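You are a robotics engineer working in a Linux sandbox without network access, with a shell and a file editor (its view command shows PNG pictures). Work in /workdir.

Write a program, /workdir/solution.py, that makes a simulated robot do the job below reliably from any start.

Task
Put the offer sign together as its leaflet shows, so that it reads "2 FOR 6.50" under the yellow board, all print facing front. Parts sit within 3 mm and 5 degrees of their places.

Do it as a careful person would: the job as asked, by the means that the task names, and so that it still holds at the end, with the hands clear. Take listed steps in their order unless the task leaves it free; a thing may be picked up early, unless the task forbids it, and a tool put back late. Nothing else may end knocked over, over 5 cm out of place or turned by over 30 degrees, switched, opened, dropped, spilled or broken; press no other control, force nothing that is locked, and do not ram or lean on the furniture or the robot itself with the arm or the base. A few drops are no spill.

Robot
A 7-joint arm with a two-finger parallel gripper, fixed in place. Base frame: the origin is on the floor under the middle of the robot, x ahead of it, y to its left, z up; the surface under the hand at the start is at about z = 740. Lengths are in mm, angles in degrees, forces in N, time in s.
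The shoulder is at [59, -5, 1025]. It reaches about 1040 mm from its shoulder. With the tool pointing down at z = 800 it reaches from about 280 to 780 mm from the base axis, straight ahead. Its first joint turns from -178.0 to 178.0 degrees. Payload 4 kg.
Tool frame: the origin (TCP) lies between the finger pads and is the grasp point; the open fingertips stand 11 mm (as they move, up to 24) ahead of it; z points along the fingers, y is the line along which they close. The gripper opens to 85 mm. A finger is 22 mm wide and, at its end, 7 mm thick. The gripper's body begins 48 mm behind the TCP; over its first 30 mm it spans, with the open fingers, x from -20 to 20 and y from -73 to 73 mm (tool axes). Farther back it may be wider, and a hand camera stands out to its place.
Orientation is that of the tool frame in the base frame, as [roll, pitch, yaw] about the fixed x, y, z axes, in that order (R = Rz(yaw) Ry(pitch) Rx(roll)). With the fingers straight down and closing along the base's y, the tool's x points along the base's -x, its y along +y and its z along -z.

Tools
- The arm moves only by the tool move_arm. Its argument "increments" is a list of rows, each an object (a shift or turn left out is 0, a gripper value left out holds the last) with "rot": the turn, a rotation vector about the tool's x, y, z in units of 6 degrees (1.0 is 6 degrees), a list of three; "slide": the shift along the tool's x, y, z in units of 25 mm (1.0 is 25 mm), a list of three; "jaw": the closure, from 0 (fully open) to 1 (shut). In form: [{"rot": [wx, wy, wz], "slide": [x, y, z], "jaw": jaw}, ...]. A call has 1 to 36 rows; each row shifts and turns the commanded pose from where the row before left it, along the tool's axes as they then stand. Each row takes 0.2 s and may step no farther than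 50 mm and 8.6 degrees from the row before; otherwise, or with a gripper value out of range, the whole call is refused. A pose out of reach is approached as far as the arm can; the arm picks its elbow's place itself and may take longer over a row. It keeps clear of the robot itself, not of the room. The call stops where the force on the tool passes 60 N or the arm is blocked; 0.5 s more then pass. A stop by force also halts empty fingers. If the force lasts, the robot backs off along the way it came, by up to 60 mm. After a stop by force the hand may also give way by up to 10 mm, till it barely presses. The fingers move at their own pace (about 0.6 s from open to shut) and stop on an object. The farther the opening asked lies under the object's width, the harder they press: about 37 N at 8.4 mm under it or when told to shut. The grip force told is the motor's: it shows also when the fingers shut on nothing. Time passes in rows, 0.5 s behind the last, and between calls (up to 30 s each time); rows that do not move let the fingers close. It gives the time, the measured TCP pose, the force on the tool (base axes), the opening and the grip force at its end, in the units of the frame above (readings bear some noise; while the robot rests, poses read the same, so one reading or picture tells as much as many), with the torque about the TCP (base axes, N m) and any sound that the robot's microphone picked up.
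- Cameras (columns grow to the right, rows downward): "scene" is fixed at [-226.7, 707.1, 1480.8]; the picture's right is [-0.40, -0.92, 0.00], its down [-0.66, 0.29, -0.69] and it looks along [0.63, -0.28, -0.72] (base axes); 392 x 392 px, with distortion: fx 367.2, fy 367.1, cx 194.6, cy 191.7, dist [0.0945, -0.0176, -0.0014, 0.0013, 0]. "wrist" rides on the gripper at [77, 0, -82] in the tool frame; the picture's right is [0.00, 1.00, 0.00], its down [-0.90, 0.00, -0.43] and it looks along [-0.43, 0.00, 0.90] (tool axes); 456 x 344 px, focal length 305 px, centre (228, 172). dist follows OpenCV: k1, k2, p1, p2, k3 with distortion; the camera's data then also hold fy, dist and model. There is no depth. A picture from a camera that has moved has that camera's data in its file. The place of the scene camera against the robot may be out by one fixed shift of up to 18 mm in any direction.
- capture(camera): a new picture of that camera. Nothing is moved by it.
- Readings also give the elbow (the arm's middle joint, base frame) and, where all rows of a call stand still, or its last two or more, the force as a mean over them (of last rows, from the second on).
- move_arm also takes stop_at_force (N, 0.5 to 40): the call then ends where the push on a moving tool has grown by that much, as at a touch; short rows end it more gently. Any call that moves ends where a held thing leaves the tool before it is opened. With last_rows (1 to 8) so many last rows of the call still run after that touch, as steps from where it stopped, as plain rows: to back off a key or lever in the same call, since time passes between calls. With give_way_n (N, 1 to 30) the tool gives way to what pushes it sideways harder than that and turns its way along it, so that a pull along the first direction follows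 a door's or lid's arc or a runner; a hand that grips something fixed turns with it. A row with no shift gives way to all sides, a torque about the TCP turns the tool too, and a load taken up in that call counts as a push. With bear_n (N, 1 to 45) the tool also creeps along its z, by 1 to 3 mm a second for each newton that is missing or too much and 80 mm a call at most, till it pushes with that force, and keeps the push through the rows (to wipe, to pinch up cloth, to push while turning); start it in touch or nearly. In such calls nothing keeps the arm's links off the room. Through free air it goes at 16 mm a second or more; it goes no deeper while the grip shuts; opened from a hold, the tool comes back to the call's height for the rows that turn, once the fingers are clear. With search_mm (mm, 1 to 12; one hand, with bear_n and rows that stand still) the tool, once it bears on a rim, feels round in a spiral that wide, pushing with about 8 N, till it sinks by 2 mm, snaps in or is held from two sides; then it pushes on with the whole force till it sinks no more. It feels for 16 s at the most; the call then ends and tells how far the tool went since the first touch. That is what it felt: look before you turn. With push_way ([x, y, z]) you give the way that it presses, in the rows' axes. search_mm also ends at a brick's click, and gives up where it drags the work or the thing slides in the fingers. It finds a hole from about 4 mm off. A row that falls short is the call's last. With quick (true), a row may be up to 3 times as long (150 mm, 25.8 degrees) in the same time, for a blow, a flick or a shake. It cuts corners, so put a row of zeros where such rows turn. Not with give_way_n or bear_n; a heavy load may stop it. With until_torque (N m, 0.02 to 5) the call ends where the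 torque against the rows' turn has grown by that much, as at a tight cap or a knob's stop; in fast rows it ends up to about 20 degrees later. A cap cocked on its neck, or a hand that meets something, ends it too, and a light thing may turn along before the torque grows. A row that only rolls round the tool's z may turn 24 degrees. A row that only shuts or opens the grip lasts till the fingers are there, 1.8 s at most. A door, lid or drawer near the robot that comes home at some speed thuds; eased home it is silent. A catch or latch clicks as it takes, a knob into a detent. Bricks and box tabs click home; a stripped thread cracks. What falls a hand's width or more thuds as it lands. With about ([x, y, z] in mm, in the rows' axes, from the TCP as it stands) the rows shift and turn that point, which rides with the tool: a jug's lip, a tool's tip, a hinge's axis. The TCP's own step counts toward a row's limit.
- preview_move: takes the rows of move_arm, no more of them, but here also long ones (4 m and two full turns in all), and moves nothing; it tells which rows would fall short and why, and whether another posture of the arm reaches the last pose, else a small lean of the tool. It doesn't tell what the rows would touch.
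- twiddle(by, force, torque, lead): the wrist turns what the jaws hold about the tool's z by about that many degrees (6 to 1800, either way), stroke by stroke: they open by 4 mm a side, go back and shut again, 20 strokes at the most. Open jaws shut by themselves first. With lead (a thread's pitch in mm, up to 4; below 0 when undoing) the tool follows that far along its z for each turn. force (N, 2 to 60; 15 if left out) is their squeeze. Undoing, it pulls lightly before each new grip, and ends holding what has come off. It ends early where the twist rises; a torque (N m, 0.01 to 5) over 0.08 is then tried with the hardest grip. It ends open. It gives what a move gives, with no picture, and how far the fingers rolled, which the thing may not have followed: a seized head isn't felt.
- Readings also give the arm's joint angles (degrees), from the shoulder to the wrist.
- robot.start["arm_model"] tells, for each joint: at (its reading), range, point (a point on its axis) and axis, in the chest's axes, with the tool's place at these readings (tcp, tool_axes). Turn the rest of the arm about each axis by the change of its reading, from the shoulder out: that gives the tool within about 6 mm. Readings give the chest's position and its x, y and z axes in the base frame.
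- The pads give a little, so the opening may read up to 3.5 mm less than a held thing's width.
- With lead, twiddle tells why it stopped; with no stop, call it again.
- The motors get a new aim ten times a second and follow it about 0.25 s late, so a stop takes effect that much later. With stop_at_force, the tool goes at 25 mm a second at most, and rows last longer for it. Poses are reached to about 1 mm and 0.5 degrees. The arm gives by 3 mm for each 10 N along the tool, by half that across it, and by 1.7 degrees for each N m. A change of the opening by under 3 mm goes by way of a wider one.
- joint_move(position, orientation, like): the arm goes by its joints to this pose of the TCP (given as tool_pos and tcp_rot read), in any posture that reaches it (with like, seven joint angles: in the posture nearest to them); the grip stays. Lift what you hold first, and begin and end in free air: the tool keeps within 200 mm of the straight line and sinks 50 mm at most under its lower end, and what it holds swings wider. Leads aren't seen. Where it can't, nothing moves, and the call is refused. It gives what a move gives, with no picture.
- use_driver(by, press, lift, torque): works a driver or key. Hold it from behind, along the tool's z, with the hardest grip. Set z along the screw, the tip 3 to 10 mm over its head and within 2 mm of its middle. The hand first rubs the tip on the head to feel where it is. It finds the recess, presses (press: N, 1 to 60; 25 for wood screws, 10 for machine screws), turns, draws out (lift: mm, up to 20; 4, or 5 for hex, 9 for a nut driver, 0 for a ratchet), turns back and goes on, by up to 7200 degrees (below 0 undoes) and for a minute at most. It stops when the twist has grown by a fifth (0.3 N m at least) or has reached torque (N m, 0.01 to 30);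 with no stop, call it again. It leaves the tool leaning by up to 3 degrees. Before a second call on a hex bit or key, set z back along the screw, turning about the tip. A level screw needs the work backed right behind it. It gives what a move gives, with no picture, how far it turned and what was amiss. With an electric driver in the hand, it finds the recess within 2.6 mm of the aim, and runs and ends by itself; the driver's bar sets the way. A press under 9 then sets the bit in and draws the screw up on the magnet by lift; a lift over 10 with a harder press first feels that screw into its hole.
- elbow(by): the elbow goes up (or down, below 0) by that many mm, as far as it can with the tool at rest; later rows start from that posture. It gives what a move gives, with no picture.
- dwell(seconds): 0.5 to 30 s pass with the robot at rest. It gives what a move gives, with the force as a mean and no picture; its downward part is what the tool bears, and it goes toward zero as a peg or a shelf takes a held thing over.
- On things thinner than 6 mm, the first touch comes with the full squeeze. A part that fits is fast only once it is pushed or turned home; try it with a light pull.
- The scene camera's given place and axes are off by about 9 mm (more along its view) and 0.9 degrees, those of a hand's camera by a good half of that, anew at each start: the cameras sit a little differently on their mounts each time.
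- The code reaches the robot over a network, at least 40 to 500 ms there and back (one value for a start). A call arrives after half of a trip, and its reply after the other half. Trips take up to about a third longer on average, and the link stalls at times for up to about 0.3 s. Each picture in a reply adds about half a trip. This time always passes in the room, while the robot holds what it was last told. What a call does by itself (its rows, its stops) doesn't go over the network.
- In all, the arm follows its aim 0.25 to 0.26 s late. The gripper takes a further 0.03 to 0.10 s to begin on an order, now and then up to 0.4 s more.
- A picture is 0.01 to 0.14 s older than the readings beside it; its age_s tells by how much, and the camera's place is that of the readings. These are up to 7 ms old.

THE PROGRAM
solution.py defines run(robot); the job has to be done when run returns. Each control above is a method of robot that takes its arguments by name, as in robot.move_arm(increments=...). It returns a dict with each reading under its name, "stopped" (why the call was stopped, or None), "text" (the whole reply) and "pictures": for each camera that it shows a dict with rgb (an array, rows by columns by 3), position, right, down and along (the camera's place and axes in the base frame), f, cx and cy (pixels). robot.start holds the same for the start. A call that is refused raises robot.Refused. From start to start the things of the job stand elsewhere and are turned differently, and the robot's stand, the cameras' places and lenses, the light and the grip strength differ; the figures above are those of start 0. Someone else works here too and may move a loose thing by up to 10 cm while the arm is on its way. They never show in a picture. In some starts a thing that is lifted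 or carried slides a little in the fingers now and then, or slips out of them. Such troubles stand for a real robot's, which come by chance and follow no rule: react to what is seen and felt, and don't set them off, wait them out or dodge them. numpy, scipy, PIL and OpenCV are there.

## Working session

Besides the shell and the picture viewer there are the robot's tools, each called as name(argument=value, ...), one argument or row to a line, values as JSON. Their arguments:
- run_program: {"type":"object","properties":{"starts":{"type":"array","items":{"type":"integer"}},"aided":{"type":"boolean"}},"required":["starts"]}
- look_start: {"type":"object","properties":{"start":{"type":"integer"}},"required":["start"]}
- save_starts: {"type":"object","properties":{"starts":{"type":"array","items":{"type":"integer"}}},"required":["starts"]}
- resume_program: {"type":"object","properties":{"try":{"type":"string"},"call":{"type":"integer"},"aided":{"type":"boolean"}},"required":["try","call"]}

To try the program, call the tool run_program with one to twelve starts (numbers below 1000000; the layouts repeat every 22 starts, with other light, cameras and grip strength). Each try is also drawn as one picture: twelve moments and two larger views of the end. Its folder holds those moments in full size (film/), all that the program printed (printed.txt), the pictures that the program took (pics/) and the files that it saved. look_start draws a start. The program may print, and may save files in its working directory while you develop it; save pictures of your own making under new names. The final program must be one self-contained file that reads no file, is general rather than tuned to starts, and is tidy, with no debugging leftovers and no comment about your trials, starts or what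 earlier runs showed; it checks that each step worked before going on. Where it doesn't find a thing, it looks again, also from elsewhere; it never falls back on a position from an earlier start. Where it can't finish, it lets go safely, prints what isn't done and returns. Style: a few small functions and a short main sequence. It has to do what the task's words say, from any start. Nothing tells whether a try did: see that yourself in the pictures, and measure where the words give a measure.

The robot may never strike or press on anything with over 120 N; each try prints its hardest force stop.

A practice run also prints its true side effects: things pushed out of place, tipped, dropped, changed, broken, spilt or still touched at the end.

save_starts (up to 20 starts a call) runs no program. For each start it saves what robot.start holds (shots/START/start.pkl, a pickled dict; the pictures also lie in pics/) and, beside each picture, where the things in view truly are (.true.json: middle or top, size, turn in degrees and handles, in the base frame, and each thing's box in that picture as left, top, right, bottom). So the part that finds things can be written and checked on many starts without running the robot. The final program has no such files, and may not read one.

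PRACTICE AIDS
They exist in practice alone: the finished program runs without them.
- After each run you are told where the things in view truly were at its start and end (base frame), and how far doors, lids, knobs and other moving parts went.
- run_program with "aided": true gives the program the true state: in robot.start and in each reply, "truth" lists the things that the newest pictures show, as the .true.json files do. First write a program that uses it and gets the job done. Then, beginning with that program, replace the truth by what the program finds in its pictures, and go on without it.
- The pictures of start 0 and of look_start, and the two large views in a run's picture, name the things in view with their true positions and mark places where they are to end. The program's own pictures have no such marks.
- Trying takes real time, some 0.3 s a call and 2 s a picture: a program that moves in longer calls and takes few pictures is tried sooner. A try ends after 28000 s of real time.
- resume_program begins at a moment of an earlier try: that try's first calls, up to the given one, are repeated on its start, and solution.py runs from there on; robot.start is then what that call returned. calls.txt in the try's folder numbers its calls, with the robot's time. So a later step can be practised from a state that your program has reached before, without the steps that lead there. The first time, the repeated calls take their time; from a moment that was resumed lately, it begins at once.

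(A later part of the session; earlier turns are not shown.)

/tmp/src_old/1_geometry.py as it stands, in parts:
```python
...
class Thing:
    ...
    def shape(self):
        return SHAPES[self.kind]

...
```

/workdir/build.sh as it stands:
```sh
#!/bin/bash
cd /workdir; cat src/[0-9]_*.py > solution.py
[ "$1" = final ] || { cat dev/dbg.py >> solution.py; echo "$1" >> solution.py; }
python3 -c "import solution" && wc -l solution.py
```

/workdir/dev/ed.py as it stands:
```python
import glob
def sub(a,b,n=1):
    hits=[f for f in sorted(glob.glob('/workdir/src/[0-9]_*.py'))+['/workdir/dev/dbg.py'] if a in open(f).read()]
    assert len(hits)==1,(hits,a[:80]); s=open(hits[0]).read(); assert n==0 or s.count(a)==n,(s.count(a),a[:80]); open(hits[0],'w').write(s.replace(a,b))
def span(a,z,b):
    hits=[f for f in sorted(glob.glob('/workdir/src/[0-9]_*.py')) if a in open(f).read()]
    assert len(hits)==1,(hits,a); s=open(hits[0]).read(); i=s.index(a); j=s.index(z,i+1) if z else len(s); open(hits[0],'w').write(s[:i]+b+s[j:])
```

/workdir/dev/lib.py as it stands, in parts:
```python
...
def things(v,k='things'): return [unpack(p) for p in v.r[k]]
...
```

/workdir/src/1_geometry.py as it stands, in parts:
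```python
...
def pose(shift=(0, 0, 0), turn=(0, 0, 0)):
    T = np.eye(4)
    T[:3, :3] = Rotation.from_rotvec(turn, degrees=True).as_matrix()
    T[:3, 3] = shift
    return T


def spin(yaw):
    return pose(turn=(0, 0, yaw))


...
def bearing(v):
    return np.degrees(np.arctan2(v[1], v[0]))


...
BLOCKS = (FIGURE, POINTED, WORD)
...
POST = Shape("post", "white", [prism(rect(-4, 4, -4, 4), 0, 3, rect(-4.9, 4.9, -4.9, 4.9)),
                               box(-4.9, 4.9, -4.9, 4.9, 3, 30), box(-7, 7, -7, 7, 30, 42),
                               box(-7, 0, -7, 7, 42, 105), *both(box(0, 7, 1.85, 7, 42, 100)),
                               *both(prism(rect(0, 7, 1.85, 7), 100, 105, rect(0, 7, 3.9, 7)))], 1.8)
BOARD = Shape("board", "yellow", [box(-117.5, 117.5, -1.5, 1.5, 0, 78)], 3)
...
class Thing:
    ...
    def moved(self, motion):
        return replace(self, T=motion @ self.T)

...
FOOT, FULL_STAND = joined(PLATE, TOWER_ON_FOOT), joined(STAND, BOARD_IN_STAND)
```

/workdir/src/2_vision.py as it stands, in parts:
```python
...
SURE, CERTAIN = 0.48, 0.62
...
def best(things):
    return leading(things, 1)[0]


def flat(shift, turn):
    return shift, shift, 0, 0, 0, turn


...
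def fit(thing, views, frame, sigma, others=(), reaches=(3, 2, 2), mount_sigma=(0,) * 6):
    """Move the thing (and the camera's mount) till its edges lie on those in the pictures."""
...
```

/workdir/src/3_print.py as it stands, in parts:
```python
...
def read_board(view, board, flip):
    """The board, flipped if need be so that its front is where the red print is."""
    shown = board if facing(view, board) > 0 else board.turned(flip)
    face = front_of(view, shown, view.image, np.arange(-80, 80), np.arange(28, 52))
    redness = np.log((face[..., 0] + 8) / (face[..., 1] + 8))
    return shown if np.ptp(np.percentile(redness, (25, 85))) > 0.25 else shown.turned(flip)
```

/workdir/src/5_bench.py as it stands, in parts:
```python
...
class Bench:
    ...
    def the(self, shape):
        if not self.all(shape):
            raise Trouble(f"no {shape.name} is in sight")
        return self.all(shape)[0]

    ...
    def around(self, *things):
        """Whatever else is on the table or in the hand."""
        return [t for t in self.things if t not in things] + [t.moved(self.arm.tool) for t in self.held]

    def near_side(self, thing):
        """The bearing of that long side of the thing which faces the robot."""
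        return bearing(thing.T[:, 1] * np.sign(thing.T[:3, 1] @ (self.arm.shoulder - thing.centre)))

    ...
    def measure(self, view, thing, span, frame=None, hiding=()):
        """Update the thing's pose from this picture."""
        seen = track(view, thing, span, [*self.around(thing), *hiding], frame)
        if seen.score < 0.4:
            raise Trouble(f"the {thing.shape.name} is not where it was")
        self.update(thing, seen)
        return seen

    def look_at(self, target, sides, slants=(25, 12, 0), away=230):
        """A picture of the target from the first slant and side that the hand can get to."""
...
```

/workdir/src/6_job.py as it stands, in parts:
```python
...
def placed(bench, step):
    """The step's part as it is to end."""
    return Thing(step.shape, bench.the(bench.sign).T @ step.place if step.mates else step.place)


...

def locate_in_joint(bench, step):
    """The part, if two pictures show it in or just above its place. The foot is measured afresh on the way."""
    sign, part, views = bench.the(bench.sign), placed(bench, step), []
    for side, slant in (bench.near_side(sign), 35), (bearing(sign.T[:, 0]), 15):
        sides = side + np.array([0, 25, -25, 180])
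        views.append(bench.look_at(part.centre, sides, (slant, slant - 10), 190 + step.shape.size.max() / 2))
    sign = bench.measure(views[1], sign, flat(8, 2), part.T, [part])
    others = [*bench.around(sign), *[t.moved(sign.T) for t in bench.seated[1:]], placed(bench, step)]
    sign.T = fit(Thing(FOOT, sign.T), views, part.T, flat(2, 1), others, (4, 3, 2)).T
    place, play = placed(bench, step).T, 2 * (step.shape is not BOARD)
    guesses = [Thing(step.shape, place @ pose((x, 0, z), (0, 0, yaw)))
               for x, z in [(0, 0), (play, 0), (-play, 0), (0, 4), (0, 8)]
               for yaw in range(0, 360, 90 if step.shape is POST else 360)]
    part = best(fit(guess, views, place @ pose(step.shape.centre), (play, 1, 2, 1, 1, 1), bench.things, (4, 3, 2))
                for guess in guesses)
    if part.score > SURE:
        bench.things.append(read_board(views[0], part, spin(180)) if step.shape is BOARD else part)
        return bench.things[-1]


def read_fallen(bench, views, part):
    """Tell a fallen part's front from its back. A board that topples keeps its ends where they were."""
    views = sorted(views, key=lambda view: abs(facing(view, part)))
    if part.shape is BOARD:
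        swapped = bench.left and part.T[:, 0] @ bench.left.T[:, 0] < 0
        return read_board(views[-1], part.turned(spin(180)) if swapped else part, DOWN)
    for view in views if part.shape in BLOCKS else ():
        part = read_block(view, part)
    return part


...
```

View /workdir/pics/a.png

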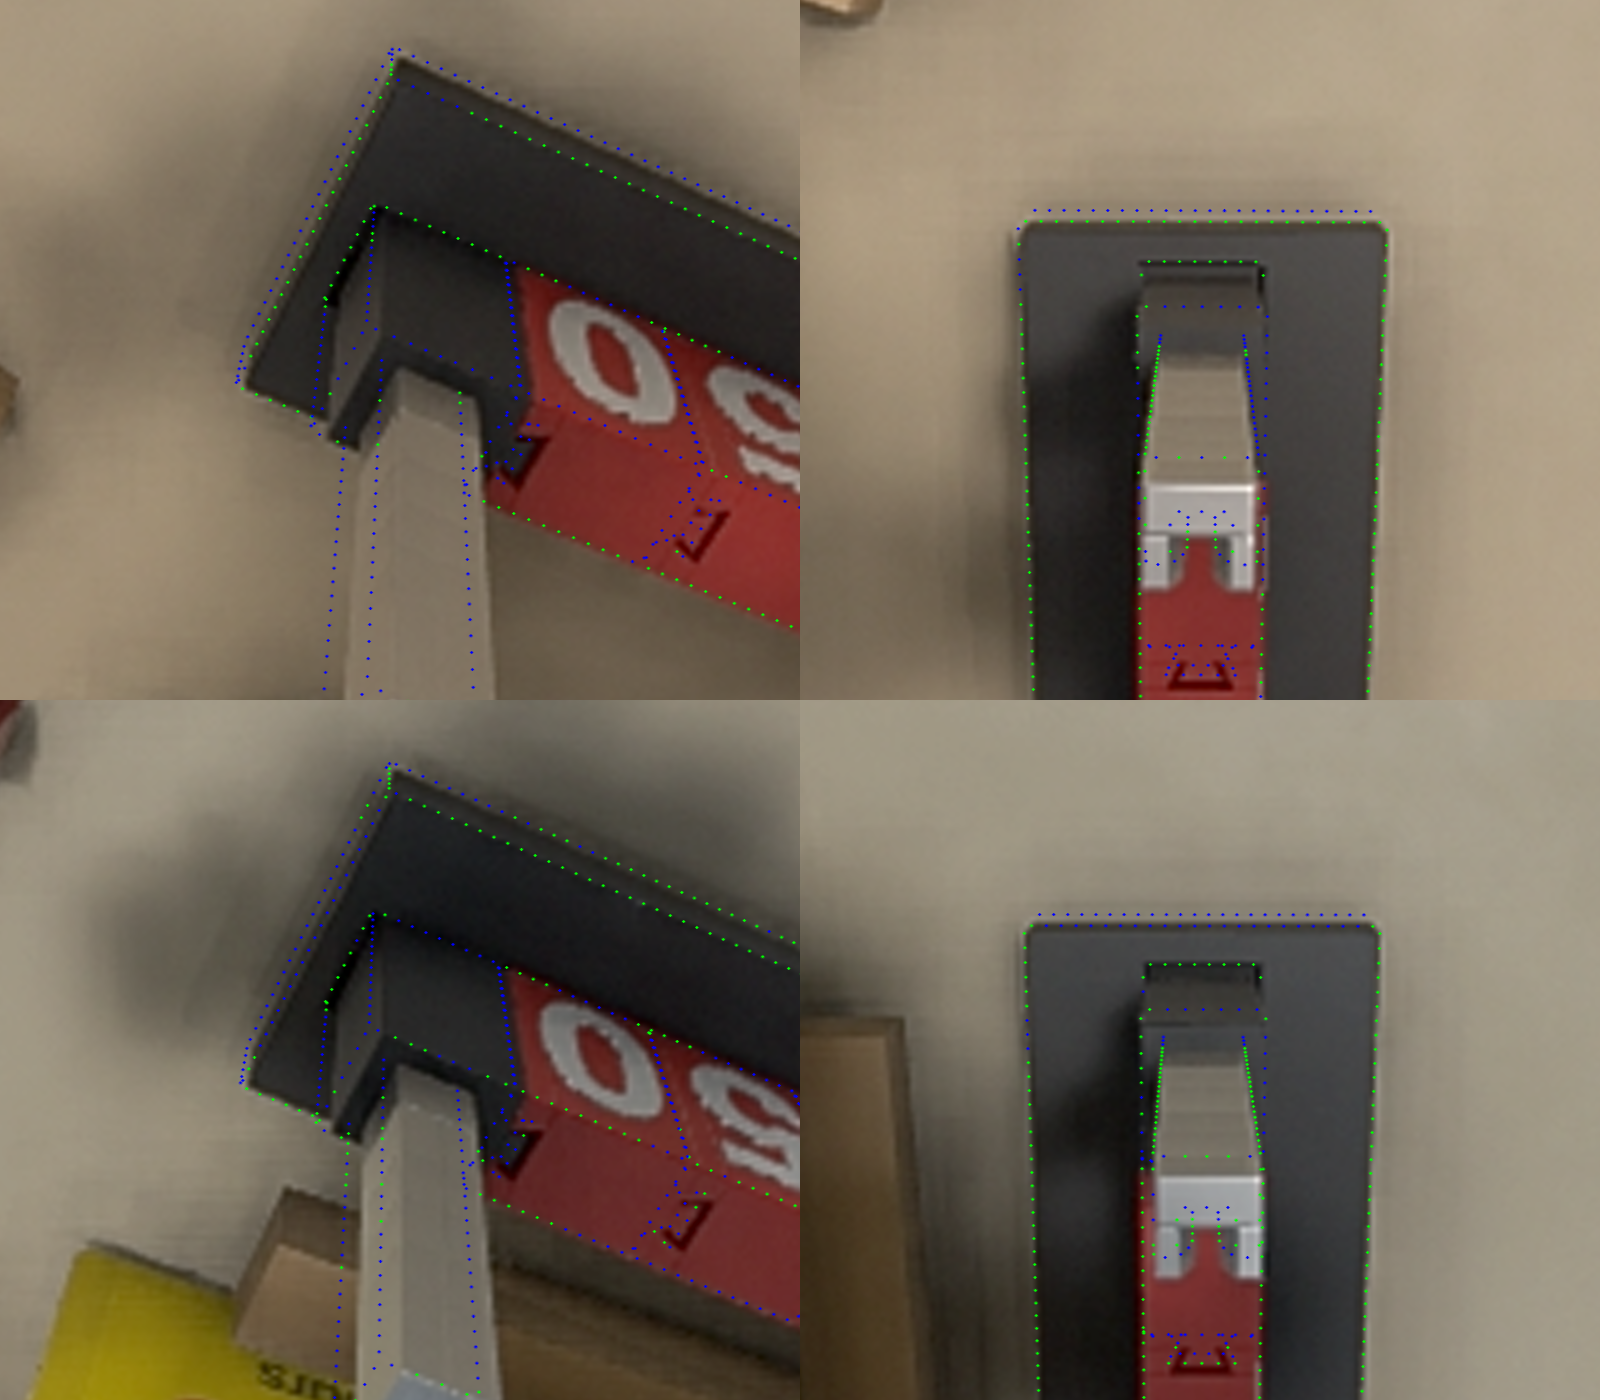

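```bash
cd /workdir && cat > /tmp/e.py <<'EOF'
exec(open('dev/ed.py').read())
span('def locate_in_joint(','def read_fallen(','''def look_at_place(bench, step):
    """Two pictures of the part's place. The row of blocks has play, so for a block the foot is measured by itself."""
    sign, part, views = bench.the(bench.sign), placed(bench, step), []
    for side, slant in (bench.near_side(sign), 35), (bearing(sign.T[:, 0]), 15):
        sides = side + np.array([0, 25, -25, 180])
        views.append(bench.look_at(part.centre, sides, (slant, slant - 10), 190 + step.shape.size.max() / 2))
    sign = bench.measure(views[1], sign, flat(8, 2), part.T, [part])
    if step.shape in BLOCKS:
        others = [*bench.around(sign), *[t.moved(sign.T) for t in bench.seated[1:]], placed(bench, step)]
        sign.T = fit(Thing(FOOT, sign.T), views, part.T, flat(2, 1), others, (4, 3, 2)).T
    return views


def locate_in_joint(bench, step):
    """The part, if it is seen in or just above its place. The board's ends lie hidden in the grooves."""
    views, play = look_at_place(bench, step), 0 if step.shape is BOARD else 2
    place, yaws = placed(bench, step).T, (0, 90, 180, 270) if step.shape is POST else [0]
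    guesses = [Thing(step.shape, place @ pose((x, 0, z), (0, 0, yaw)))
               for (x, z), yaw in product([(0, 0), (play, 0), (-play, 0), (0, 4), (0, 8)], yaws)]
    part = best(fit(guess, views, place @ pose(step.shape.centre), (play, 1, 2, 1, 1, 1), bench.things, (4, 3, 2))
                for guess in guesses)
    if part.score > SURE:
        bench.things.append(read_board(views[0], part, spin(180)) if step.shape is BOARD else part)
        return bench.things[-1]


''')
EOF
python3 /tmp/e.py && cat > dev/dabs.py <<'EOF'
import glob,sys,collections
for pat in sys.argv[1:]:
    D=collections.defaultdict(list)
    for f in sorted(glob.glob(f'/workdir/runs/{pat}_*/log.txt')):
        n=0
        for l in open(f):
            if l.startswith('STEP'): s=l[5:].split(' call')[0]
            if 'PICKED' in l: n=0
            if ' shift' in l: n+=1
            if 'SEAT' in l and n: D[s].append(n)
    print(pat,*['%s:%s'%(k,''.join('%x'%x for x in v)) for k,v in D.items()])
EOF
python3 dev/dabs.py 021 024 025
./build.sh '_SETS = [["2","left post","board"],["FOR","right post","board"],["end piece","left post","board"],["5","right post","board"]]'
```

```text
021 2:14111121 FOR:12121131 6.:11431112 5:12111111 0:11112112 end piece:21611111 left post:11111 right post:11111 board:11111
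024 2:1152111113 FOR:1111114111 6.:1121111121 5:1111131111 0:1121111133 end piece:1311146111 left post:1111112121 right post:1121111111 board:1111111116111114
025 2:212121111411 FOR:12211132311 6.:11211412441 5:2113111211 0:121211111 end piece:511113121 left post:121111111 right post:12111141111 board:111111111
1490 solution.py
```

run_program(
  starts=[254,255,256,257,258,259,260,261,264,273],
)

```text
start 254: the program ran to its end; ended at 1434 s after 497 calls; force stops 0; side effects: none; picture: runs/026_start254/film.png
truly, at the start (base frame, mm): sign foot middle [315.0, 533.0, 771.0], turned -46.0 degrees; figure two block middle [270.0, 414.0, 765.0], turned 79.0 degrees; word block middle [120.0, 688.0, 765.0], turned 140.0 degrees; figure six block middle [605.0, 388.0, 765.0], turned -132.0 degrees; figure five block middle [46.0, 678.0, 765.0], turned -21.0 degrees; figure zero block middle [73.0, 555.0, 765.0], turned 0.0 degrees; end piece middle [238.0, 698.0, 765.0], turned 51.0 degrees; grooved post middle [518.0, 489.0, 798.0], turned -142.0 degrees; grooved post middle [550.0, 448.0, 798.0], turned -142.0 degrees; offer board middle [384.0, 629.0, 785.0], turned -59.0 degrees; figure three block middle [483.0, 352.0, 765.0], turned -40.0 degrees; pen carton middle [559.0, 170.0, 749.0], turned 44.0 degrees; index tab carton middle [672.0, 276.0, 749.0], turned 49.0 degrees; brown mailer left inner wall middle [654.0, 118.0, 741.0], turned to 0.0 degrees (shut 90.0, open 0.0); post holder middle [534.0, 468.0, 755.0], turned -52.0 degrees; brown mailer left wall top middle [677.0, 94.0, 741.0], turned to 0.0 degrees (shut 90.0, open 0.0)
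truly, at the end (base frame, mm): sign foot middle [315.0, 533.0, 771.0], turned -46.0 degrees; figure two block middle [254.0, 596.0, 777.0], turned -46.0 degrees; word block middle [286.0, 563.0, 777.0], turned -46.0 degrees; figure six block middle [321.0, 526.0, 777.0], turned -46.0 degrees; figure five block middle [348.0, 498.0, 777.0], turned -46.0 degrees; figure zero block middle [372.0, 473.0, 777.0], turned -45.0 degrees; end piece middle [395.0, 451.0, 777.0], turned -45.0 degrees; grooved post middle [398.0, 447.0, 824.0], turned 135.0 degrees; grooved post middle [233.0, 618.0, 824.0], turned -46.0 degrees; offer board middle [316.0, 532.0, 853.0], turned -46.0 degrees; card holder middle [386.0, 631.0, 751.0], turned -57.0 degrees; figure eight block middle [158.0, 500.0, 765.0], turned -50.0 degrees; sign leaflet middle [537.0, 743.0, 873.0], turned -51.0 degrees
truly, parts that move: brown mailer left inner wall turns from 90 (shut) to 0 (open) degrees: 0 at the start, 0 to 0 on the way, 0 at the end; brown mailer left wall top turns from 90 (shut) to 0 (open) degrees: 0 at the start, 0 to 0 on the way, 0 at the end; brown mailer left front ear turns from 90 (shut) to 0 (open) degrees: -0 at the start, -0 to -0 on the way, -0 at the end; brown mailer left outer wall turns from 90 (shut) to 0 (open) degrees: -0 at the start, -0 to -0 on the way, -0 at the end; brown mailer front wall turns from 90 (shut) to 0 (open) degrees: 0 at the start, 0 to 0 on the way, 0 at the end; brown mailer left back ear turns from 90 (shut) to 0 (open) degrees: 0 at the start, 0 to 0 on the way, 0 at the end

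start 255: the program ran to its end; ended at 1905 s after 661 calls; force stops 0; side effects: none; picture: runs/026_start255/film.png
truly, at the start (base frame, mm): sign foot middle [237.0, 522.0, 771.0], turned -65.0 degrees; figure two block middle [325.0, 346.0, 765.0], turned -23.0 degrees; word block middle [222.0, 325.0, 765.0], turned 44.0 degrees; figure six block middle [444.0, 266.0, 765.0], turned 150.0 degrees; figure five block middle [118.0, 658.0, 765.0], turned -11.0 degrees; figure zero block middle [123.0, 829.0, 765.0], turned 126.0 degrees; end piece middle [59.0, 758.0, 765.0], turned -132.0 degrees; grooved post middle [477.0, 503.0, 798.0], turned -125.0 degrees; grooved post middle [520.0, 473.0, 798.0], turned -125.0 degrees; offer board middle [301.0, 653.0, 785.0], turned -42.0 degrees; figure three block middle [412.0, 352.0, 765.0], turned -40.0 degrees; pen carton middle [488.0, 170.0, 749.0], turned 44.0 degrees; post holder middle [498.0, 488.0, 755.0], turned -35.0 degrees; index tab carton middle [601.0, 276.0, 749.0], turned 49.0 degrees; brown mailer left inner wall middle [583.0, 118.0, 741.0], turned to 0.0 degrees (shut 90.0, open 0.0); brown mailer left wall top middle [606.0, 94.0, 741.0], turned to 0.0 degrees (shut 90.0, open 0.0)
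truly, at the end (base frame, mm): sign foot middle [237.0, 522.0, 771.0], turned -65.0 degrees; figure two block middle [199.0, 601.0, 777.0], turned -65.0 degrees; word block middle [219.0, 560.0, 777.0], turned -65.0 degrees; figure six block middle [241.0, 513.0, 777.0], turned -65.0 degrees; figure five block middle [257.0, 477.0, 777.0], turned -65.0 degrees; figure zero block middle [272.0, 446.0, 777.0], turned -64.0 degrees; end piece middle [286.0, 418.0, 777.0], turned -64.0 degrees; grooved post middle [288.0, 414.0, 824.0], turned 116.0 degrees; grooved post middle [186.0, 629.0, 824.0], turned -65.0 degrees; offer board middle [238.0, 520.0, 853.0], turned -65.0 degrees; card holder middle [301.0, 654.0, 751.0], turned -41.0 degrees; figure eight block middle [78.0, 498.0, 765.0], turned -71.0 degrees; sign leaflet middle [517.0, 741.0, 873.0], turned -41.0 degrees
truly, parts that move: brown mailer left inner wall turns from 90 (shut) to 0 (open) degrees: 0 at the start, 0 to 0 on the way, 0 at the end; brown mailer left wall top turns from 90 (shut) to 0 (open) degrees: 0 at the start, 0 to 0 on the way, 0 at the end; brown mailer left back ear turns from 90 (shut) to 0 (open) degrees: 0 at the start, 0 to 0 on the way, 0 at the end; brown mailer left outer wall turns from 90 (shut) to 0 (open) degrees: -0 at the start, -0 to -0 on the way, -0 at the end; brown mailer left lid wing turns from 90 (shut) to 0 (open) degrees: 0 at the start, 0 to 0 on the way, 0 at the end

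start 256: the program ran to its end; ended at 1724 s after 593 calls; force stops 0; side effects: none; picture: runs/026_start256/film.png
truly, at the start (base frame, mm): sign foot middle [243.0, 586.0, 771.0], turned 126.0 degrees; figure two block middle [451.0, 306.0, 765.0], turned -116.0 degrees; word block middle [236.0, 421.0, 765.0], turned 22.0 degrees; figure six block middle [341.0, 325.0, 765.0], turned -34.0 degrees; figure five block middle [18.0, 660.0, 765.0], turned 113.0 degrees; figure zero block middle [83.0, 697.0, 765.0], turned 148.0 degrees; end piece middle [209.0, 821.0, 765.0], turned 32.0 degrees; grooved post middle [473.0, 499.0, 798.0], turned -111.0 degrees; grooved post middle [521.0, 480.0, 798.0], turned -111.0 degrees; offer board middle [381.0, 683.0, 785.0], turned -56.0 degrees; figure eight block middle [122.0, 536.0, 765.0], turned -50.0 degrees; figure three block middle [447.0, 387.0, 765.0], turned -40.0 degrees
truly, at the end (base frame, mm): sign foot middle [243.0, 586.0, 771.0], turned 126.0 degrees; figure two block middle [296.0, 515.0, 777.0], turned 126.0 degrees; figure six block middle [238.0, 594.0, 777.0], turned 126.0 degrees; figure five block middle [214.0, 625.0, 777.0], turned 126.0 degrees; figure zero block middle [194.0, 653.0, 777.0], turned 126.0 degrees; end piece middle [176.0, 678.0, 777.0], turned 126.0 degrees; grooved post middle [313.0, 490.0, 824.0], turned 126.0 degrees; grooved post middle [173.0, 682.0, 824.0], turned -54.0 degrees; offer board middle [230.0, 557.0, 794.0], turned 167.0 degrees; figure eight block middle [118.0, 533.0, 765.0], turned -46.0 degrees; card holder middle [380.0, 683.0, 751.0], turned -56.0 degrees
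truly, parts that move: brown mailer left wall top turns from 90 (shut) to 0 (open) degrees: 0 at the start, 0 to 0 on the way, 0 at the end; brown mailer left inner wall turns from 90 (shut) to 0 (open) degrees: 0 at the start, 0 to 0 on the way, 0 at the end; brown mailer left outer wall turns from 90 (shut) to 0 (open) degrees: -0 at the start, -0 to -0 on the way, -0 at the end; brown mailer left back ear turns from 90 (shut) to 0 (open) degrees: 0 at the start, 0 to 0 on the way, 0 at the end; brown mailer left front ear turns from 90 (shut) to 0 (open) degrees: -0 at the start, -0 to -0 on the way, -0 at the end; brown mailer left lid wing turns from 90 (shut) to 0 (open) degrees: 0 at the start, 0 to 0 on the way, 0 at the end
Not seen in place: board, 3, 8.. Reason: no foot is in sight.

start 257: the program ran to its end; ended at 1621 s after 607 calls; force stops 0; side effects: none; picture: runs/026_start257/film.png
truly, at the start (base frame, mm): sign foot middle [257.0, 534.0, 771.0], turned 134.0 degrees; figure two block middle [374.0, 325.0, 765.0], turned 60.0 degrees; word block middle [432.0, 230.0, 765.0], turned 171.0 degrees; figure six block middle [349.0, 582.0, 765.0], turned -24.0 degrees; figure five block middle [229.0, 794.0, 765.0], turned 126.0 degrees; figure zero block middle [-2.0, 635.0, 765.0], turned 63.0 degrees; end piece middle [286.0, 673.0, 765.0], turned -174.0 degrees; grooved post middle [462.0, 492.0, 798.0], turned -160.0 degrees; grooved post middle [479.0, 443.0, 798.0], turned -160.0 degrees; offer board middle [393.0, 666.0, 785.0], turned -42.0 degrees; figure three block middle [447.0, 387.0, 765.0], turned -40.0 degrees; pen carton middle [523.0, 205.0, 749.0], turned 44.0 degrees; post holder middle [470.0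, 468.0, 755.0], turned -70.0 degrees; index tab carton middle [636.0, 311.0, 749.0], turned 49.0 degrees
truly, at the end (base frame, mm): sign foot middle [257.0, 535.0, 771.0], turned 134.0 degrees; figure two block middle [318.0, 471.0, 777.0], turned 134.0 degrees; word block middle [286.0, 505.0, 777.0], turned 134.0 degrees; figure six block middle [251.0, 542.0, 777.0], turned 134.0 degrees; figure five block middle [224.0, 570.0, 777.0], turned 134.0 degrees; figure zero block middle [200.0, 595.0, 777.0], turned 133.0 degrees; end piece middle [178.0, 618.0, 777.0], turned 134.0 degrees; grooved post middle [340.0, 449.0, 824.0], turned 134.0 degrees; grooved post middle [175.0, 621.0, 824.0], turned -46.0 degrees; offer board middle [257.0, 536.0, 853.0], turned 134.0 degrees; figure eight block middle [122.0, 536.0, 765.0], turned -50.0 degrees; card holder middle [403.0, 677.0, 751.0], turned -42.0 degrees; post holder middle [462.0, 469.0, 755.0], turned -69.0 degrees
truly, parts that move: brown mailer left outer wall turns from 90 (shut) to 0 (open) degrees: -0 at the start, -0 to -0 on the way, -0 at the end; brown mailer left wall top turns from 90 (shut) to 0 (open) degrees: 0 at the start, 0 to 0 on the way, 0 at the end; brown mailer left inner wall turns from 90 (shut) to 0 (open) degrees: 0 at the start, 0 to 0 on the way, 0 at the end; brown mailer left front ear turns from 90 (shut) to 0 (open) degrees: -0 at the start, -0 to -0 on the way, -0 at the end; brown mailer left back ear turns from 90 (shut) to 0 (open) degrees: 0 at the start, 0 to 0 on the way, 0 at the end; brown mailer left lid wing turns from 90 (shut) to 0 (open) degrees: 0 at the start, 0 to 0 on the way, 0 at the end; brown mailer lid turns from 90 (shut) to 0 (open) degrees: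 -0 at the start, -0 to -0 on the way, -0 at the end; brown mailer tuck flap turns from 90 (shut) to 0 (open) degrees: -0 at the start, -0 to -0 on the way, -0 at the end

start 258: the program ran to its end; ended at 1796 s after 670 calls; force stops 0; side effects: sign eight tipped; sign eight was pushed out of place; picture: runs/026_start258/film.png
truly, at the start (base frame, mm): sign foot middle [259.0, -507.0, 771.0], turned -139.0 degrees; figure two block middle [69.0, -536.0, 765.0], turned 44.0 degrees; word block middle [21.0, -634.0, 765.0], turned 145.0 degrees; figure six block middle [-103.0, -667.0, 765.0], turned -117.0 degrees; figure five block middle [480.0, -462.0, 765.0], turned 129.0 degrees; figure zero block middle [552.0, -415.0, 765.0], turned 102.0 degrees; end piece middle [156.0, -488.0, 765.0], turned 112.0 degrees; grooved post middle [193.0, -718.0, 798.0], turned 107.0 degrees; grooved post middle [143.0, -734.0, 798.0], turned 107.0 degrees; offer board middle [344.0, -593.0, 785.0], turned -120.0 degrees; figure eight block middle [218.0, -370.0, 765.0], turned -140.0 degrees; card holder middle [343.0, -593.0, 751.0], turned -120.0 degrees; figure three block middle [69.0, -695.0, 765.0], turned -130.0 degrees; post holder middle [168.0, -726.0, 755.0], turned -163.0 degrees
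truly, at the end (base frame, mm): sign foot middle [259.0, -507.0, 771.0], turned -139.0 degrees; figure two block middle [326.0, -449.0, 777.0], turned -139.0 degrees; word block middle [291.0, -480.0, 777.0], turned -139.0 degrees; figure six block middle [252.0, -513.0, 777.0], turned -139.0 degrees; figure five block middle [223.0, -539.0, 777.0], turned -138.0 degrees; figure zero block middle [198.0, -562.0, 777.0], turned -138.0 degrees; end piece middle [174.0, -583.0, 777.0], turned -138.0 degrees; grooved post middle [170.0, -586.0, 825.0], turned 42.0 degrees; grooved post middle [349.0, -429.0, 825.0], turned -138.0 degrees; offer board middle [262.0, -504.0, 877.0], turned -138.0 degrees; card holder middle [346.0, -594.0, 751.0], turned -121.0 degrees; sign leaflet middle [482.0, -713.0, 873.0], turned -136.0 degrees; post holder middle [165.0, -721.0, 755.0], turned -162.0 degrees
truly, parts that move: brown mailer left inner wall turns from 90 (shut) to 0 (open) degrees: 0 at the start, 0 to 0 on the way, 0 at the end; brown mailer left wall top turns from 90 (shut) to 0 (open) degrees: 0 at the start, 0 to 0 on the way, 0 at the end; brown mailer left outer wall turns from 90 (shut) to 0 (open) degrees: -0 at the start, -0 to -0 on the way, -0 at the end
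Not seen in place: board, 3, 8.. Reason: no stand is in sight.

start 259: the program ran to its end; ended at 2150 s after 790 calls; force stops 0; side effects: none; picture: runs/026_start259/film.png
truly, at the start (base frame, mm): sign foot middle [332.0, 463.0, 771.0], turned -41.0 degrees; figure two block middle [211.0, 435.0, 765.0], turned 82.0 degrees; word block middle [9.0, 541.0, 765.0], turned -125.0 degrees; figure six block middle [327.0, 263.0, 765.0], turned 48.0 degrees; figure five block middle [173.0, 678.0, 765.0], turned 16.0 degrees; figure zero block middle [95.0, 604.0, 765.0], turned -61.0 degrees; end piece middle [263.0, 738.0, 765.0], turned -2.0 degrees; grooved post middle [507.0, 469.0, 798.0], turned -154.0 degrees; grooved post middle [530.0, 423.0, 798.0], turned -154.0 degrees; offer board middle [371.0, 616.0, 785.0], turned -46.0 degrees; figure eight block middle [122.0, 465.0, 765.0], turned -50.0 degrees
truly, at the end (base frame, mm): sign foot middle [332.0, 463.0, 771.0], turned -41.0 degrees; figure two block middle [266.0, 522.0, 777.0], turned -41.0 degrees; word block middle [301.0, 492.0, 777.0], turned -41.0 degrees; figure six block middle [339.0, 458.0, 777.0], turned -41.0 degrees; figure five block middle [368.0, 432.0, 777.0], turned -41.0 degrees; figure zero block middle [394.0, 410.0, 777.0], turned -41.0 degrees; end piece middle [417.0, 389.0, 777.0], turned -41.0 degrees; grooved post middle [420.0, 386.0, 824.0], turned 139.0 degrees; grooved post middle [243.0, 542.0, 824.0], turned -42.0 degrees; offer board middle [498.0, 454.0, 771.0], turned -96.0 degrees; card holder middle [370.0, 616.0, 751.0], turned -47.0 degrees; post holder middle [518.0, 444.0, 755.0], turned -66.0 degrees; sign leaflet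 middle [627.0, 655.0, 873.0], turned -45.0 degrees; figure three block middle [447.0, 316.0, 765.0], turned -40.0 degrees
truly, parts that move: brown mailer left inner wall turns from 90 (shut) to 0 (open) degrees: 0 at the start, 0 to 0 on the way, 0 at the end; brown mailer left wall top turns from 90 (shut) to 0 (open) degrees: 0 at the start, 0 to 0 on the way, 0 at the end; brown mailer left back ear turns from 90 (shut) to 0 (open) degrees: 0 at the start, 0 to 0 on the way, 0 at the end; brown mailer left outer wall turns from 90 (shut) to 0 (open) degrees: -0 at the start, -0 to -0 on the way, -0 at the end; brown mailer left lid wing turns from 90 (shut) to 0 (open) degrees: 0 at the start, 0 to 0 on the way, 0 at the end
Not seen in place: board, 3, 8.. Reason: something is in the way on the table.

start 260: the program ran to its end; ended at 1461 s after 523 calls; force stops 0; side effects: none; picture: runs/026_start260/film.png
truly, at the start (base frame, mm): sign foot middle [298.0, 526.0, 771.0], turned -46.0 degrees; figure two block middle [348.0, 331.0, 765.0], turned 12.0 degrees; word block middle [190.0, 358.0, 765.0], turned -111.0 degrees; figure six block middle [235.0, 427.0, 765.0], turned 139.0 degrees; figure five block middle [-2.0, 569.0, 765.0], turned -125.0 degrees; figure zero block middle [330.0, 741.0, 765.0], turned -148.0 degrees; end piece middle [210.0, 699.0, 765.0], turned 5.0 degrees; grooved post middle [532.0, 481.0, 798.0], turned -159.0 degrees; grooved post middle [551.0, 432.0, 798.0], turned -159.0 degrees; offer board middle [372.0, 584.0, 785.0], turned -45.0 degrees; figure three block middle [447.0, 316.0, 765.0], turned -40.0 degrees; pen carton middle [523.0, 134.0, 749.0], turned 44.0 degrees; index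 tab carton middle [636.0, 240.0, 749.0], turned 49.0 degrees; post holder middle [541.0, 456.0, 755.0], turned -69.0 degrees; brown mailer left inner wall middle [618.0, 82.0, 741.0], turned to 0.0 degrees (shut 90.0, open 0.0); brown mailer left wall top middle [642.0, 59.0, 741.0], turned to 0.0 degrees (shut 90.0, open 0.0)
truly, at the end (base frame, mm): sign foot middle [298.0, 526.0, 771.0], turned -46.0 degrees; figure two block middle [238.0, 590.0, 777.0], turned -47.0 degrees; word block middle [269.0, 556.0, 777.0], turned -47.0 degrees; figure six block middle [304.0, 519.0, 777.0], turned -46.0 degrees; figure five block middle [331.0, 491.0, 777.0], turned -45.0 degrees; figure zero block middle [355.0, 466.0, 777.0], turned -46.0 degrees; end piece middle [377.0, 444.0, 777.0], turned -46.0 degrees; grooved post middle [532.0, 480.0, 798.0], turned -159.0 degrees; grooved post middle [329.0, 560.0, 747.0], turned -134.0 degrees; offer board middle [372.0, 585.0, 785.0], turned -46.0 degrees; card holder middle [372.0, 585.0, 751.0], turned -46.0 degrees; figure eight block middle [122.0, 465.0, 765.0], turned -50.0 degrees; sign leaflet middle [521.0, 757.0, 873.0], turned -43.0 degrees
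truly, parts that move: brown mailer left inner wall turns from 90 (shut) to 0 (open) degrees: 0 at the start, 0 to 0 on the way, 0 at the end; brown mailer left wall top turns from 90 (shut) to 0 (open) degrees: 0 at the start, 0 to 0 on the way, 0 at the end; brown mailer left outer wall turns from 90 (shut) to 0 (open) degrees: -0 at the start, -0 to -0 on the way, -0 at the end; brown mailer left back ear turns from 90 (shut) to 0 (open) degrees: 0 at the start, 0 to 0 on the way, 0 at the end; brown mailer left front ear turns from 90 (shut) to 0 (open) degrees: -0 at the start, -0 to -0 on the way, -0 at the end
Not seen in place: left post, right post, board, 3, 8.. Reason: the fingers cannot get at the post.

start 261: the program ran to its end; ended at 2132 s after 751 calls; force stops 0; side effects: sign three was pushed out of place; sign five is still touched; picture: runs/026_start261/film.png
truly, at the start (base frame, mm): sign foot middle [353.0, 455.0, 771.0], turned -46.0 degrees; figure two block middle [261.0, 294.0, 765.0], turned -52.0 degrees; word block middle [396.0, 191.0, 765.0], turned -40.0 degrees; figure six block middle [316.0, 340.0, 765.0], turned -171.0 degrees; figure five block middle [163.0, 514.0, 765.0], turned 82.0 degrees; figure zero block middle [101.0, 564.0, 765.0], turned -54.0 degrees; end piece middle [235.0, 712.0, 765.0], turned -129.0 degrees; grooved post middle [556.0, 365.0, 798.0], turned -100.0 degrees; grooved post middle [607.0, 356.0, 798.0], turned -100.0 degrees; offer board middle [421.0, 526.0, 785.0], turned -42.0 degrees; figure eight block middle [158.0, 430.0, 765.0], turned -50.0 degrees
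truly, at the end (base frame, mm): sign foot middle [373.0, 392.0, 771.0], turned -31.0 degrees; figure two block middle [297.0, 437.0, 777.0], turned -31.0 degrees; word block middle [336.0, 414.0, 777.0], turned -31.0 degrees; figure six block middle [367.0, 436.0, 1076.0], turned -124.0 degrees; figure five block middle [342.0, 400.0, 1092.0], turned -124.0 degrees; figure zero block middle [314.0, 358.0, 1094.0], turned -124.0 degrees; end piece middle [254.0, 641.0, 751.0], turned -139.0 degrees; grooved post middle [271.0, 453.0, 824.0], turned -31.0 degrees; grooved post middle [502.0, 433.0, 791.0], turned -20.0 degrees; offer board middle [421.0, 527.0, 785.0], turned -42.0 degrees; card holder middle [420.0, 525.0, 751.0], turned -42.0 degrees; figure eight block middle [158.0, 430.0, 765.0], turned -50.0 degrees; sign leaflet middle [565.0, 635.0, 873.0], turned -40.0 degrees; post holder middle [582.0, 361.0, 755.0], turned -10.0 degrees
truly, parts that move: brown mailer left inner wall turns from 90 (shut) to 0 (open) degrees: 0 at the start, 0 to 0 on the way, 0 at the end; brown mailer left wall top turns from 90 (shut) to 0 (open) degrees: 0 at the start, 0 to 0 on the way, 0 at the end; brown mailer left outer wall turns from 90 (shut) to 0 (open) degrees: -0 at the start, -0 to -0 on the way, -0 at the end; brown mailer left back ear turns from 90 (shut) to 0 (open) degrees: 0 at the start, 0 to 0 on the way, 0 at the end
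Not seen in place: right post, board, 3, 8.. Reason: something is in the way on the table.
EXC RuntimeError('too many calls')

start 264: the program ran to its end; ended at 1706 s after 594 calls; force stops 0; side effects: none; picture: runs/026_start264/film.png
truly, at the start (base frame, mm): sign foot middle [332.0, 477.0, 771.0], turned -47.0 degrees; figure two block middle [219.0, 327.0, 765.0], turned -30.0 degrees; word block middle [214.0, 633.0, 765.0], turned 27.0 degrees; figure six block middle [576.0, 226.0, 765.0], turned -29.0 degrees; figure five block middle [445.0, 593.0, 765.0], turned 152.0 degrees; figure zero block middle [317.0, 328.0, 765.0], turned -178.0 degrees; end piece middle [99.0, 563.0, 765.0], turned -49.0 degrees; grooved post middle [556.0, 492.0, 798.0], turned -136.0 degrees; grooved post middle [592.0, 454.0, 798.0], turned -136.0 degrees; offer board middle [432.0, 512.0, 785.0], turned -44.0 degrees; figure eight block middle [157.0, 430.0, 765.0], turned -50.0 degrees; card holder middle [432.0, 511.0, 751.0], turned -44.0 degrees; figure three block middle [482.0, 281.0, 765.0], turned -40.0 degrees; post holder middle [574.0, 473.0, 755.0], turned -46.0 degrees
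truly, at the end (base frame, mm): sign foot middle [332.0, 477.0, 771.0], turned -47.0 degrees; figure two block middle [272.0, 541.0, 777.0], turned -48.0 degrees; word block middle [303.0, 507.0, 777.0], turned -47.0 degrees; figure six block middle [338.0, 470.0, 777.0], turned -48.0 degrees; figure five block middle [364.0, 441.0, 777.0], turned -47.0 degrees; figure zero block middle [387.0, 416.0, 777.0], turned -47.0 degrees; end piece middle [409.0, 393.0, 777.0], turned -47.0 degrees; grooved post middle [251.0, 564.0, 824.0], turned -47.0 degrees; grooved post middle [412.0, 390.0, 824.0], turned 133.0 degrees; offer board middle [331.0, 477.0, 853.0], turned -47.0 degrees; card holder middle [433.0, 513.0, 751.0], turned -44.0 degrees; sign leaflet middle [530.0, 745.0, 873.0], turned -48.0 degrees; figure eight block middle [157.0, 430.0, 765.0], turned -50.0 degrees
truly, parts that move: brown mailer left outer wall turns from 90 (shut) to 0 (open) degrees: -0 at the start, -0 to -0 on the way, -0 at the end; brown mailer left back ear turns from 90 (shut) to 0 (open) degrees: 0 at the start, 0 to 0 on the way, 0 at the end; brown mailer left lid wing turns from 90 (shut) to 0 (open) degrees: 0 at the start, 0 to 0 on the way, 0 at the end; brown mailer left inner wall turns from 90 (shut) to 0 (open) degrees: 0 at the start, 0 to 0 on the way, 0 at the end; brown mailer left wall top turns from 90 (shut) to 0 (open) degrees: 0 at the start, 0 to 0 on the way, 0 at the end; brown mailer left front ear turns from 90 (shut) to 0 (open) degrees: -0 at the start, -0 to -0 on the way, -0 at the end

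start 273: the program ran to its end; ended at 1531 s after 572 calls; force stops 0; side effects: none; picture: runs/026_start273/film.png
truly, at the start (base frame, mm): sign foot middle [394.0, 402.0, 771.0], turned -44.0 degrees; figure two block middle [363.0, 270.0, 765.0], turned 57.0 degrees; word block middle [489.0, 123.0, 765.0], turned 94.0 degrees; figure six block middle [667.0, 292.0, 765.0], turned -143.0 degrees; figure five block middle [108.0, 606.0, 765.0], turned 114.0 degrees; figure zero block middle [475.0, 540.0, 765.0], turned -42.0 degrees; end piece middle [259.0, 414.0, 765.0], turned -112.0 degrees; grooved post middle [607.0, 419.0, 798.0], turned -130.0 degrees; grooved post middle [647.0, 385.0, 798.0], turned -130.0 degrees; offer board middle [416.0, 511.0, 785.0], turned -41.0 degrees; figure eight block middle [193.0, 394.0, 765.0], turned -50.0 degrees; card holder middle [415.0, 510.0, 751.0], turned -41.0 degrees; figure three block middle [518.0, 246.0, 765.0], turned -40.0 degrees; post holder middle [627.0, 402.0, 755.0], turned -40.0 degrees
truly, at the end (base frame, mm): sign foot middle [394.0, 402.0, 771.0], turned -44.0 degrees; figure two block middle [330.0, 463.0, 777.0], turned -44.0 degrees; word block middle [363.0, 431.0, 777.0], turned -43.0 degrees; figure six block middle [400.0, 396.0, 777.0], turned -43.0 degrees; figure five block middle [429.0, 369.0, 777.0], turned -44.0 degrees; figure zero block middle [453.0, 345.0, 777.0], turned -43.0 degrees; end piece middle [476.0, 324.0, 777.0], turned -44.0 degrees; grooved post middle [308.0, 484.0, 824.0], turned -44.0 degrees; grooved post middle [479.0, 321.0, 824.0], turned 136.0 degrees; offer board middle [291.0, 403.0, 750.0], turned -44.0 degrees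; card holder middle [417.0, 512.0, 751.0], turned -41.0 degrees; sign leaflet middle [662.0, 622.0, 873.0], turned -45.0 degrees; post holder middle [628.0, 402.0, 755.0], turned -40.0 degrees; figure three block middle [518.0, 246.0, 765.0], turned -40.0 degrees
truly, parts that move: brown mailer left inner wall turns from 90 (shut) to 0 (open) degrees: 0 at the start, 0 to 0 on the way, 0 at the end; brown mailer left wall top turns from 90 (shut) to 0 (open) degrees: 0 at the start, 0 to 0 on the way, 0 at the end; brown mailer left outer wall turns from 90 (shut) to 0 (open) degrees: -0 at the start, -0 to -0 on the way, -0 at the end; brown mailer left front ear turns from 90 (shut) to 0 (open) degrees: -0 at the start, -0 to -0 on the way, -0 at the end; brown mailer left back ear turns from 90 (shut) to 0 (open) degrees: 0 at the start, 0 to 0 on the way, 0 at the end; brown mailer left lid wing turns from 90 (shut) to 0 (open) degrees: 0 at the start, 0 to 0 on the way, 0 at the end
Not seen in place: board, 3, 8.. Reason: the fingers cannot get at the board.
```

```bash
cd /workdir; cp -r src bak/src_026; python3 - <<'EOF'
import glob,collections,re
picks=collections.Counter(); slips=collections.Counter(); runs=0; rs=0
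for f in sorted(glob.glob('/workdir/runs/0*/log.txt')):
    s=None; k=0; L=[]
    for l in open(f):
        if l.startswith('STEP'): s=l[5:].split(' call')[0]
        if 'PICKED' in l: picks[s]+=1; k+=1
        if l.startswith('TROUBLE') and ('left the tool' in l or 'slipped' in l) and 'INJ' not in l: slips[s]+=1; L.append((s,k))
    runs+=1; rs+=bool(L)
    if L: print(f[14:-8],L)
print(runs,rs,picks,slips)
EOF
for s in 256 258 259 260 261 273; do echo "== $s"; grep "TROUBLE\|FALLEN\|CRAMPED\|EXTRA\|joint_move\|PLAN.*set_aside" runs/026_start$s/log.txt | cut -c1-150 | tail -14; done
```

```text
013_start156 [(None, 7)]
013_start163 [(None, 4)]
014_start180 [(None, 7)]
015_start182 [('0', 11)]
015_start193 [('6.', 4), ('6.', 6)]
019_start207 [('left post', 10)]
021_start228 [('2', 1), ('2', 2), ('end piece', 11), ('end piece', 12)]
025_start242 [('FOR', 3)]
025_start245 [('0', 6)]
025_start246 [('5', 5), ('5', 7)]
025_start252 [('2', 1)]
026_start255 [('6.', 4), ('6.', 5)]
026_start257 [('0', 9), ('board', 16)]
026_start258 [('board', 13)]
026_start259 [('0', 10)]
026_start264 [('2', 2)]
70 16 Counter({'end piece': 97, '2': 95, None: 79, 'FOR': 73, '5': 68, '0': 61, '6.': 59, 'board': 55, 'left post': 51, 'right post': 45, '3': 1}) Counter({'0': 4, '6.': 4, '2': 4, None: 3, 'end piece': 2, '5': 2, 'board': 2, 'left post': 1, 'FOR': 1})
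== 256
  FALLEN block34 0.65 pics [53, 54, 55, 56] [419.02 326.09 751.54] up [ 0. -1.  0.]
  PLAN block34 [408.8 349.1 751.6] [87.9 23.3 23.6] w39 c3.6 -> set_aside [414.8 324.1 740. ] [  -0.   -0. -150.]
  PLAN end piece [211.4 823.3 740. ] [ 0.   0.  30.7] w33 c2.1 -> set_aside [ 56.5 661.1 740. ] [ 0.  0. 60.]
TROUBLE the arm stopped on its way (INJECTED the held thing left the tool) call 364
  FALLEN post 0.34 pics [108, 109, 110, 111] [649.17 294.63 740.25] up [ 0.27 -0.42  0.87]
  FALLEN post 0.32 pics [112, 113, 114, 115] [547.17 226.14 781.64] up [-0.35  0.72  0.59]
  FALLEN post 0.43 pics [116, 117, 118, 119] [506.56 177.66 762.37] up [ 0.43  0.9  -0.  ]
TROUBLE the arm stopped on its way (INJECTED the held thing left the tool) call 490
TROUBLE no foot is in sight call 512
TROUBLE no foot is in sight call 532
TROUBLE no foot is in sight call 552
TROUBLE no foot is in sight call 572
TROUBLE no foot is in sight call 592
TROUBLE no foot is in sight call 592
== 258
TROUBLE the fingers missed the board call 466
  FALLEN board 0.82 pics [152, 153, 154, 155] [ 253.54 -390.31  742.81] up [-0.   -1.   -0.01]
  PLAN board [ 279.9 -419.   742.3] [  39.6 -101.6 -103. ] w78 c3.3 -> set_aside [ 174.  -736.   771.5] [ 63.1 -78.2 -78.2]
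TROUBLE the fingers missed the board call 508
  FALLEN board 0.79 pics [168, 169, 170, 171] [ 249.68 -386.84  742.77] up [ 0.   -1.    0.02]
  PLAN board [ 276.1 -415.5  742. ] [  39.5 -101.3 -103.3] w78 c3.5 -> set_aside [ 174.3 -736.1  771.5] [ 63.1 -78.1 -78.1]
TROUBLE the fingers missed the board call 550
  FALLEN board 0.78 pics [184, 185, 186, 187] [ 246.95 -384.55  742.91] up [0.   1.   0.01]
  PLAN board [ 273.4 -413.2  742.5] [  39.7 -101.7 -102.8] w78 c3.1 -> set_aside [ 174.6 -735.5  771.5] [ 63.  -78.3 -78.3]
TROUBLE the arm stopped on its way (stopped in row 28: the held thing left the tool; the commanded pose is now the measured one) call 593
  FALLEN board 0.78 pics [200, 201, 202, 203] [ 144.25 -728.21  772.75] up [-0.   -1.    0.01]
  FALLEN board 0.72 pics [211, 212, 213, 214] [ 245.42 -520.45  748.36] up [0.01 0.99 0.16]
TROUBLE no stand is in sight call 669
TROUBLE no stand is in sight call 669
== 259
  FALLEN post 0.78 pics [169, 170, 171, 172] [327.46 302.8  747.54] up [ 1.   -0.01 -0.  ]
TROUBLE the arm stopped on its way (INJECTED the held thing left the tool) call 649
  FALLEN board 0.76 pics [190, 191, 192, 193] [341.3  581.74 763.56] up [ 0.   -1.   -0.07]
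  PLAN board [372.1 605.5 766.2] [ 86.7 -42.4 -40. ] w78 c2.4 -> set_aside [517.1 448.8 771.5] [88.5 19.5 19.5]
TROUBLE something is in the way on the table call 696
  PLAN board [ 117.6  649.8 1155.2] [88.3 48.9 80.9] w78 c0.0 -> set_aside [516.6 448.6 771.5] [88.5 19.3 19.3]
TROUBLE something is in the way on the table call 718
  PLAN board [ 132.6  648.4 1155.5] [88.7 48.1 79.8] w78 c0.0 -> set_aside [515.1 447.3 771.5] [88.5 19.1 19.1]
TROUBLE something is in the way on the table call 740
  PLAN board [ 151.3  645.8 1154.5] [88.6 46.2 78.4] w78 c0.0 -> set_aside [515.2 447.2 771.5] [88.5 19.  19. ]
TROUBLE something is in the way on the table call 762
  PLAN board [ 167.2  644.1 1154.9] [89.3 45.2 77.7] w78 c0.0 -> set_aside [515.4 447.2 771.5] [88.6 18.9 18.9]
TROUBLE something is in the way on the table call 784
TROUBLE something is in the way on the table call 784
== 260
  PLAN 0 [328.9 738.4 740. ] [  -0.   -0. -148.] w22 c2.3 -> set_aside [ 61.  573.7 740. ] [  -0.   -0. -150.]
  PLAN end piece [212.9 699.2 740. ] [0.  0.  5.3] w22 c1.1 -> set_aside [153.4 547.9 740. ] [0. 0. 0.]
TROUBLE the arm stopped on its way (INJECTED the held thing left the tool) call 337
  FALLEN post 0.79 pics [102, 103, 104, 105] [329.98 559.68 748.02] up [-1.   -0.01  0.  ]
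TROUBLE the fingers cannot get at the post call 373
  FALLEN post 0.76 pics [117, 118, 119, 120] [329.92 559.65 747.76] up [-1.   -0.03  0.  ]
TROUBLE the fingers cannot get at the post call 410
  FALLEN post 0.74 pics [132, 133, 134, 135] [330.05 559.46 748.23] up [-0.02  1.   -0.  ]
TROUBLE the fingers cannot get at the post call 447
  FALLEN post 0.80 pics [147, 148, 149, 150] [330.01 559.57 748.05] up [-0. -1.  0.]
TROUBLE the fingers cannot get at the post call 485
  FALLEN post 0.82 pics [162, 163, 164, 165] [330.23 559.79 748.27] up [ 0.04 -1.    0.  ]
TROUBLE the fingers cannot get at the post call 521
TROUBLE the fingers cannot get at the post call 521
== 261
  FALLEN post 0.32 pics [181, 182, 183, 184] [499.6  449.95 794.12] up [-0.04 -0.1  -0.99]
  FALLEN post 0.24 pics [185, 186, 187, 188] [444.96 368.29 763.67] up [-0.   -0.13 -0.99]
  FALLEN post 0.22 pics [189, 190, 191, 192] [252.7  269.21 860.65] up [0.25 0.15 0.96]
TROUBLE the part "right post" is not to be found call 614
  FALLEN post 0.46 pics [203, 204, 205, 206] [501.29 443.09 791.19] up [-0.07 -0.09  0.99]
  FALLEN post 0.50 pics [207, 208, 209, 210] [390.65 391.2  779.15] up [ 0.52 -0.85  0.04]
TROUBLE something is in the way on the table call 667
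  PLAN post [ 182.   525.7 1104.9] [-71.1 -56.9 -82.8] w14 c0.0 -> set_aside [227.3 542.4 747. ] [-23.5 -87.8 -23.5]
  EXTRA move_arm 688 {'heard': 'thud'}
TROUBLE something is in the way on the table call 690
TROUBLE something is in the way on the table call 690
TROUBLE something is in the way on the table call 694
TROUBLE something is in the way on the table call 717
TROUBLE something is in the way on the table call 739
== 273
  PLAN 5 [432.8 391.6 769. ] [ -37.3  105.5 -104. ] w39 c4.3 -> set_aside [399.8 210.  740. ] [  -0.   -0. -150.]
TROUBLE the arm stopped on its way (INJECTED the held thing left the tool) call 342
TROUBLE the arm stopped on its way (INJECTED the held thing left the tool) call 393
  FALLEN board 0.85 pics [114, 115, 116, 117] [291.13 403.1  750.93] up [ 0.   -0.97 -0.25]
TROUBLE the fingers cannot get at the board call 427
  FALLEN board 0.78 pics [129, 130, 131, 132] [291.13 403.13 750.85] up [-0.   -0.97  0.25]
TROUBLE the fingers cannot get at the board call 464
  FALLEN board 0.83 pics [144, 145, 146, 147] [291.24 403.11 751.16] up [ 0.   -0.97 -0.26]
TROUBLE the fingers cannot get at the board call 500
  FALLEN board 0.83 pics [159, 160, 161, 162] [291.09 403.12 751.06] up [ 0.   -0.97 -0.25]
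TROUBLE the fingers cannot get at the board call 535
  FALLEN board 0.84 pics [174, 175, 176, 177] [291.   403.06 751.29] up [0.   0.97 0.26]
TROUBLE the fingers cannot get at the board call 570
TROUBLE the fingers cannot get at the board call 570
```

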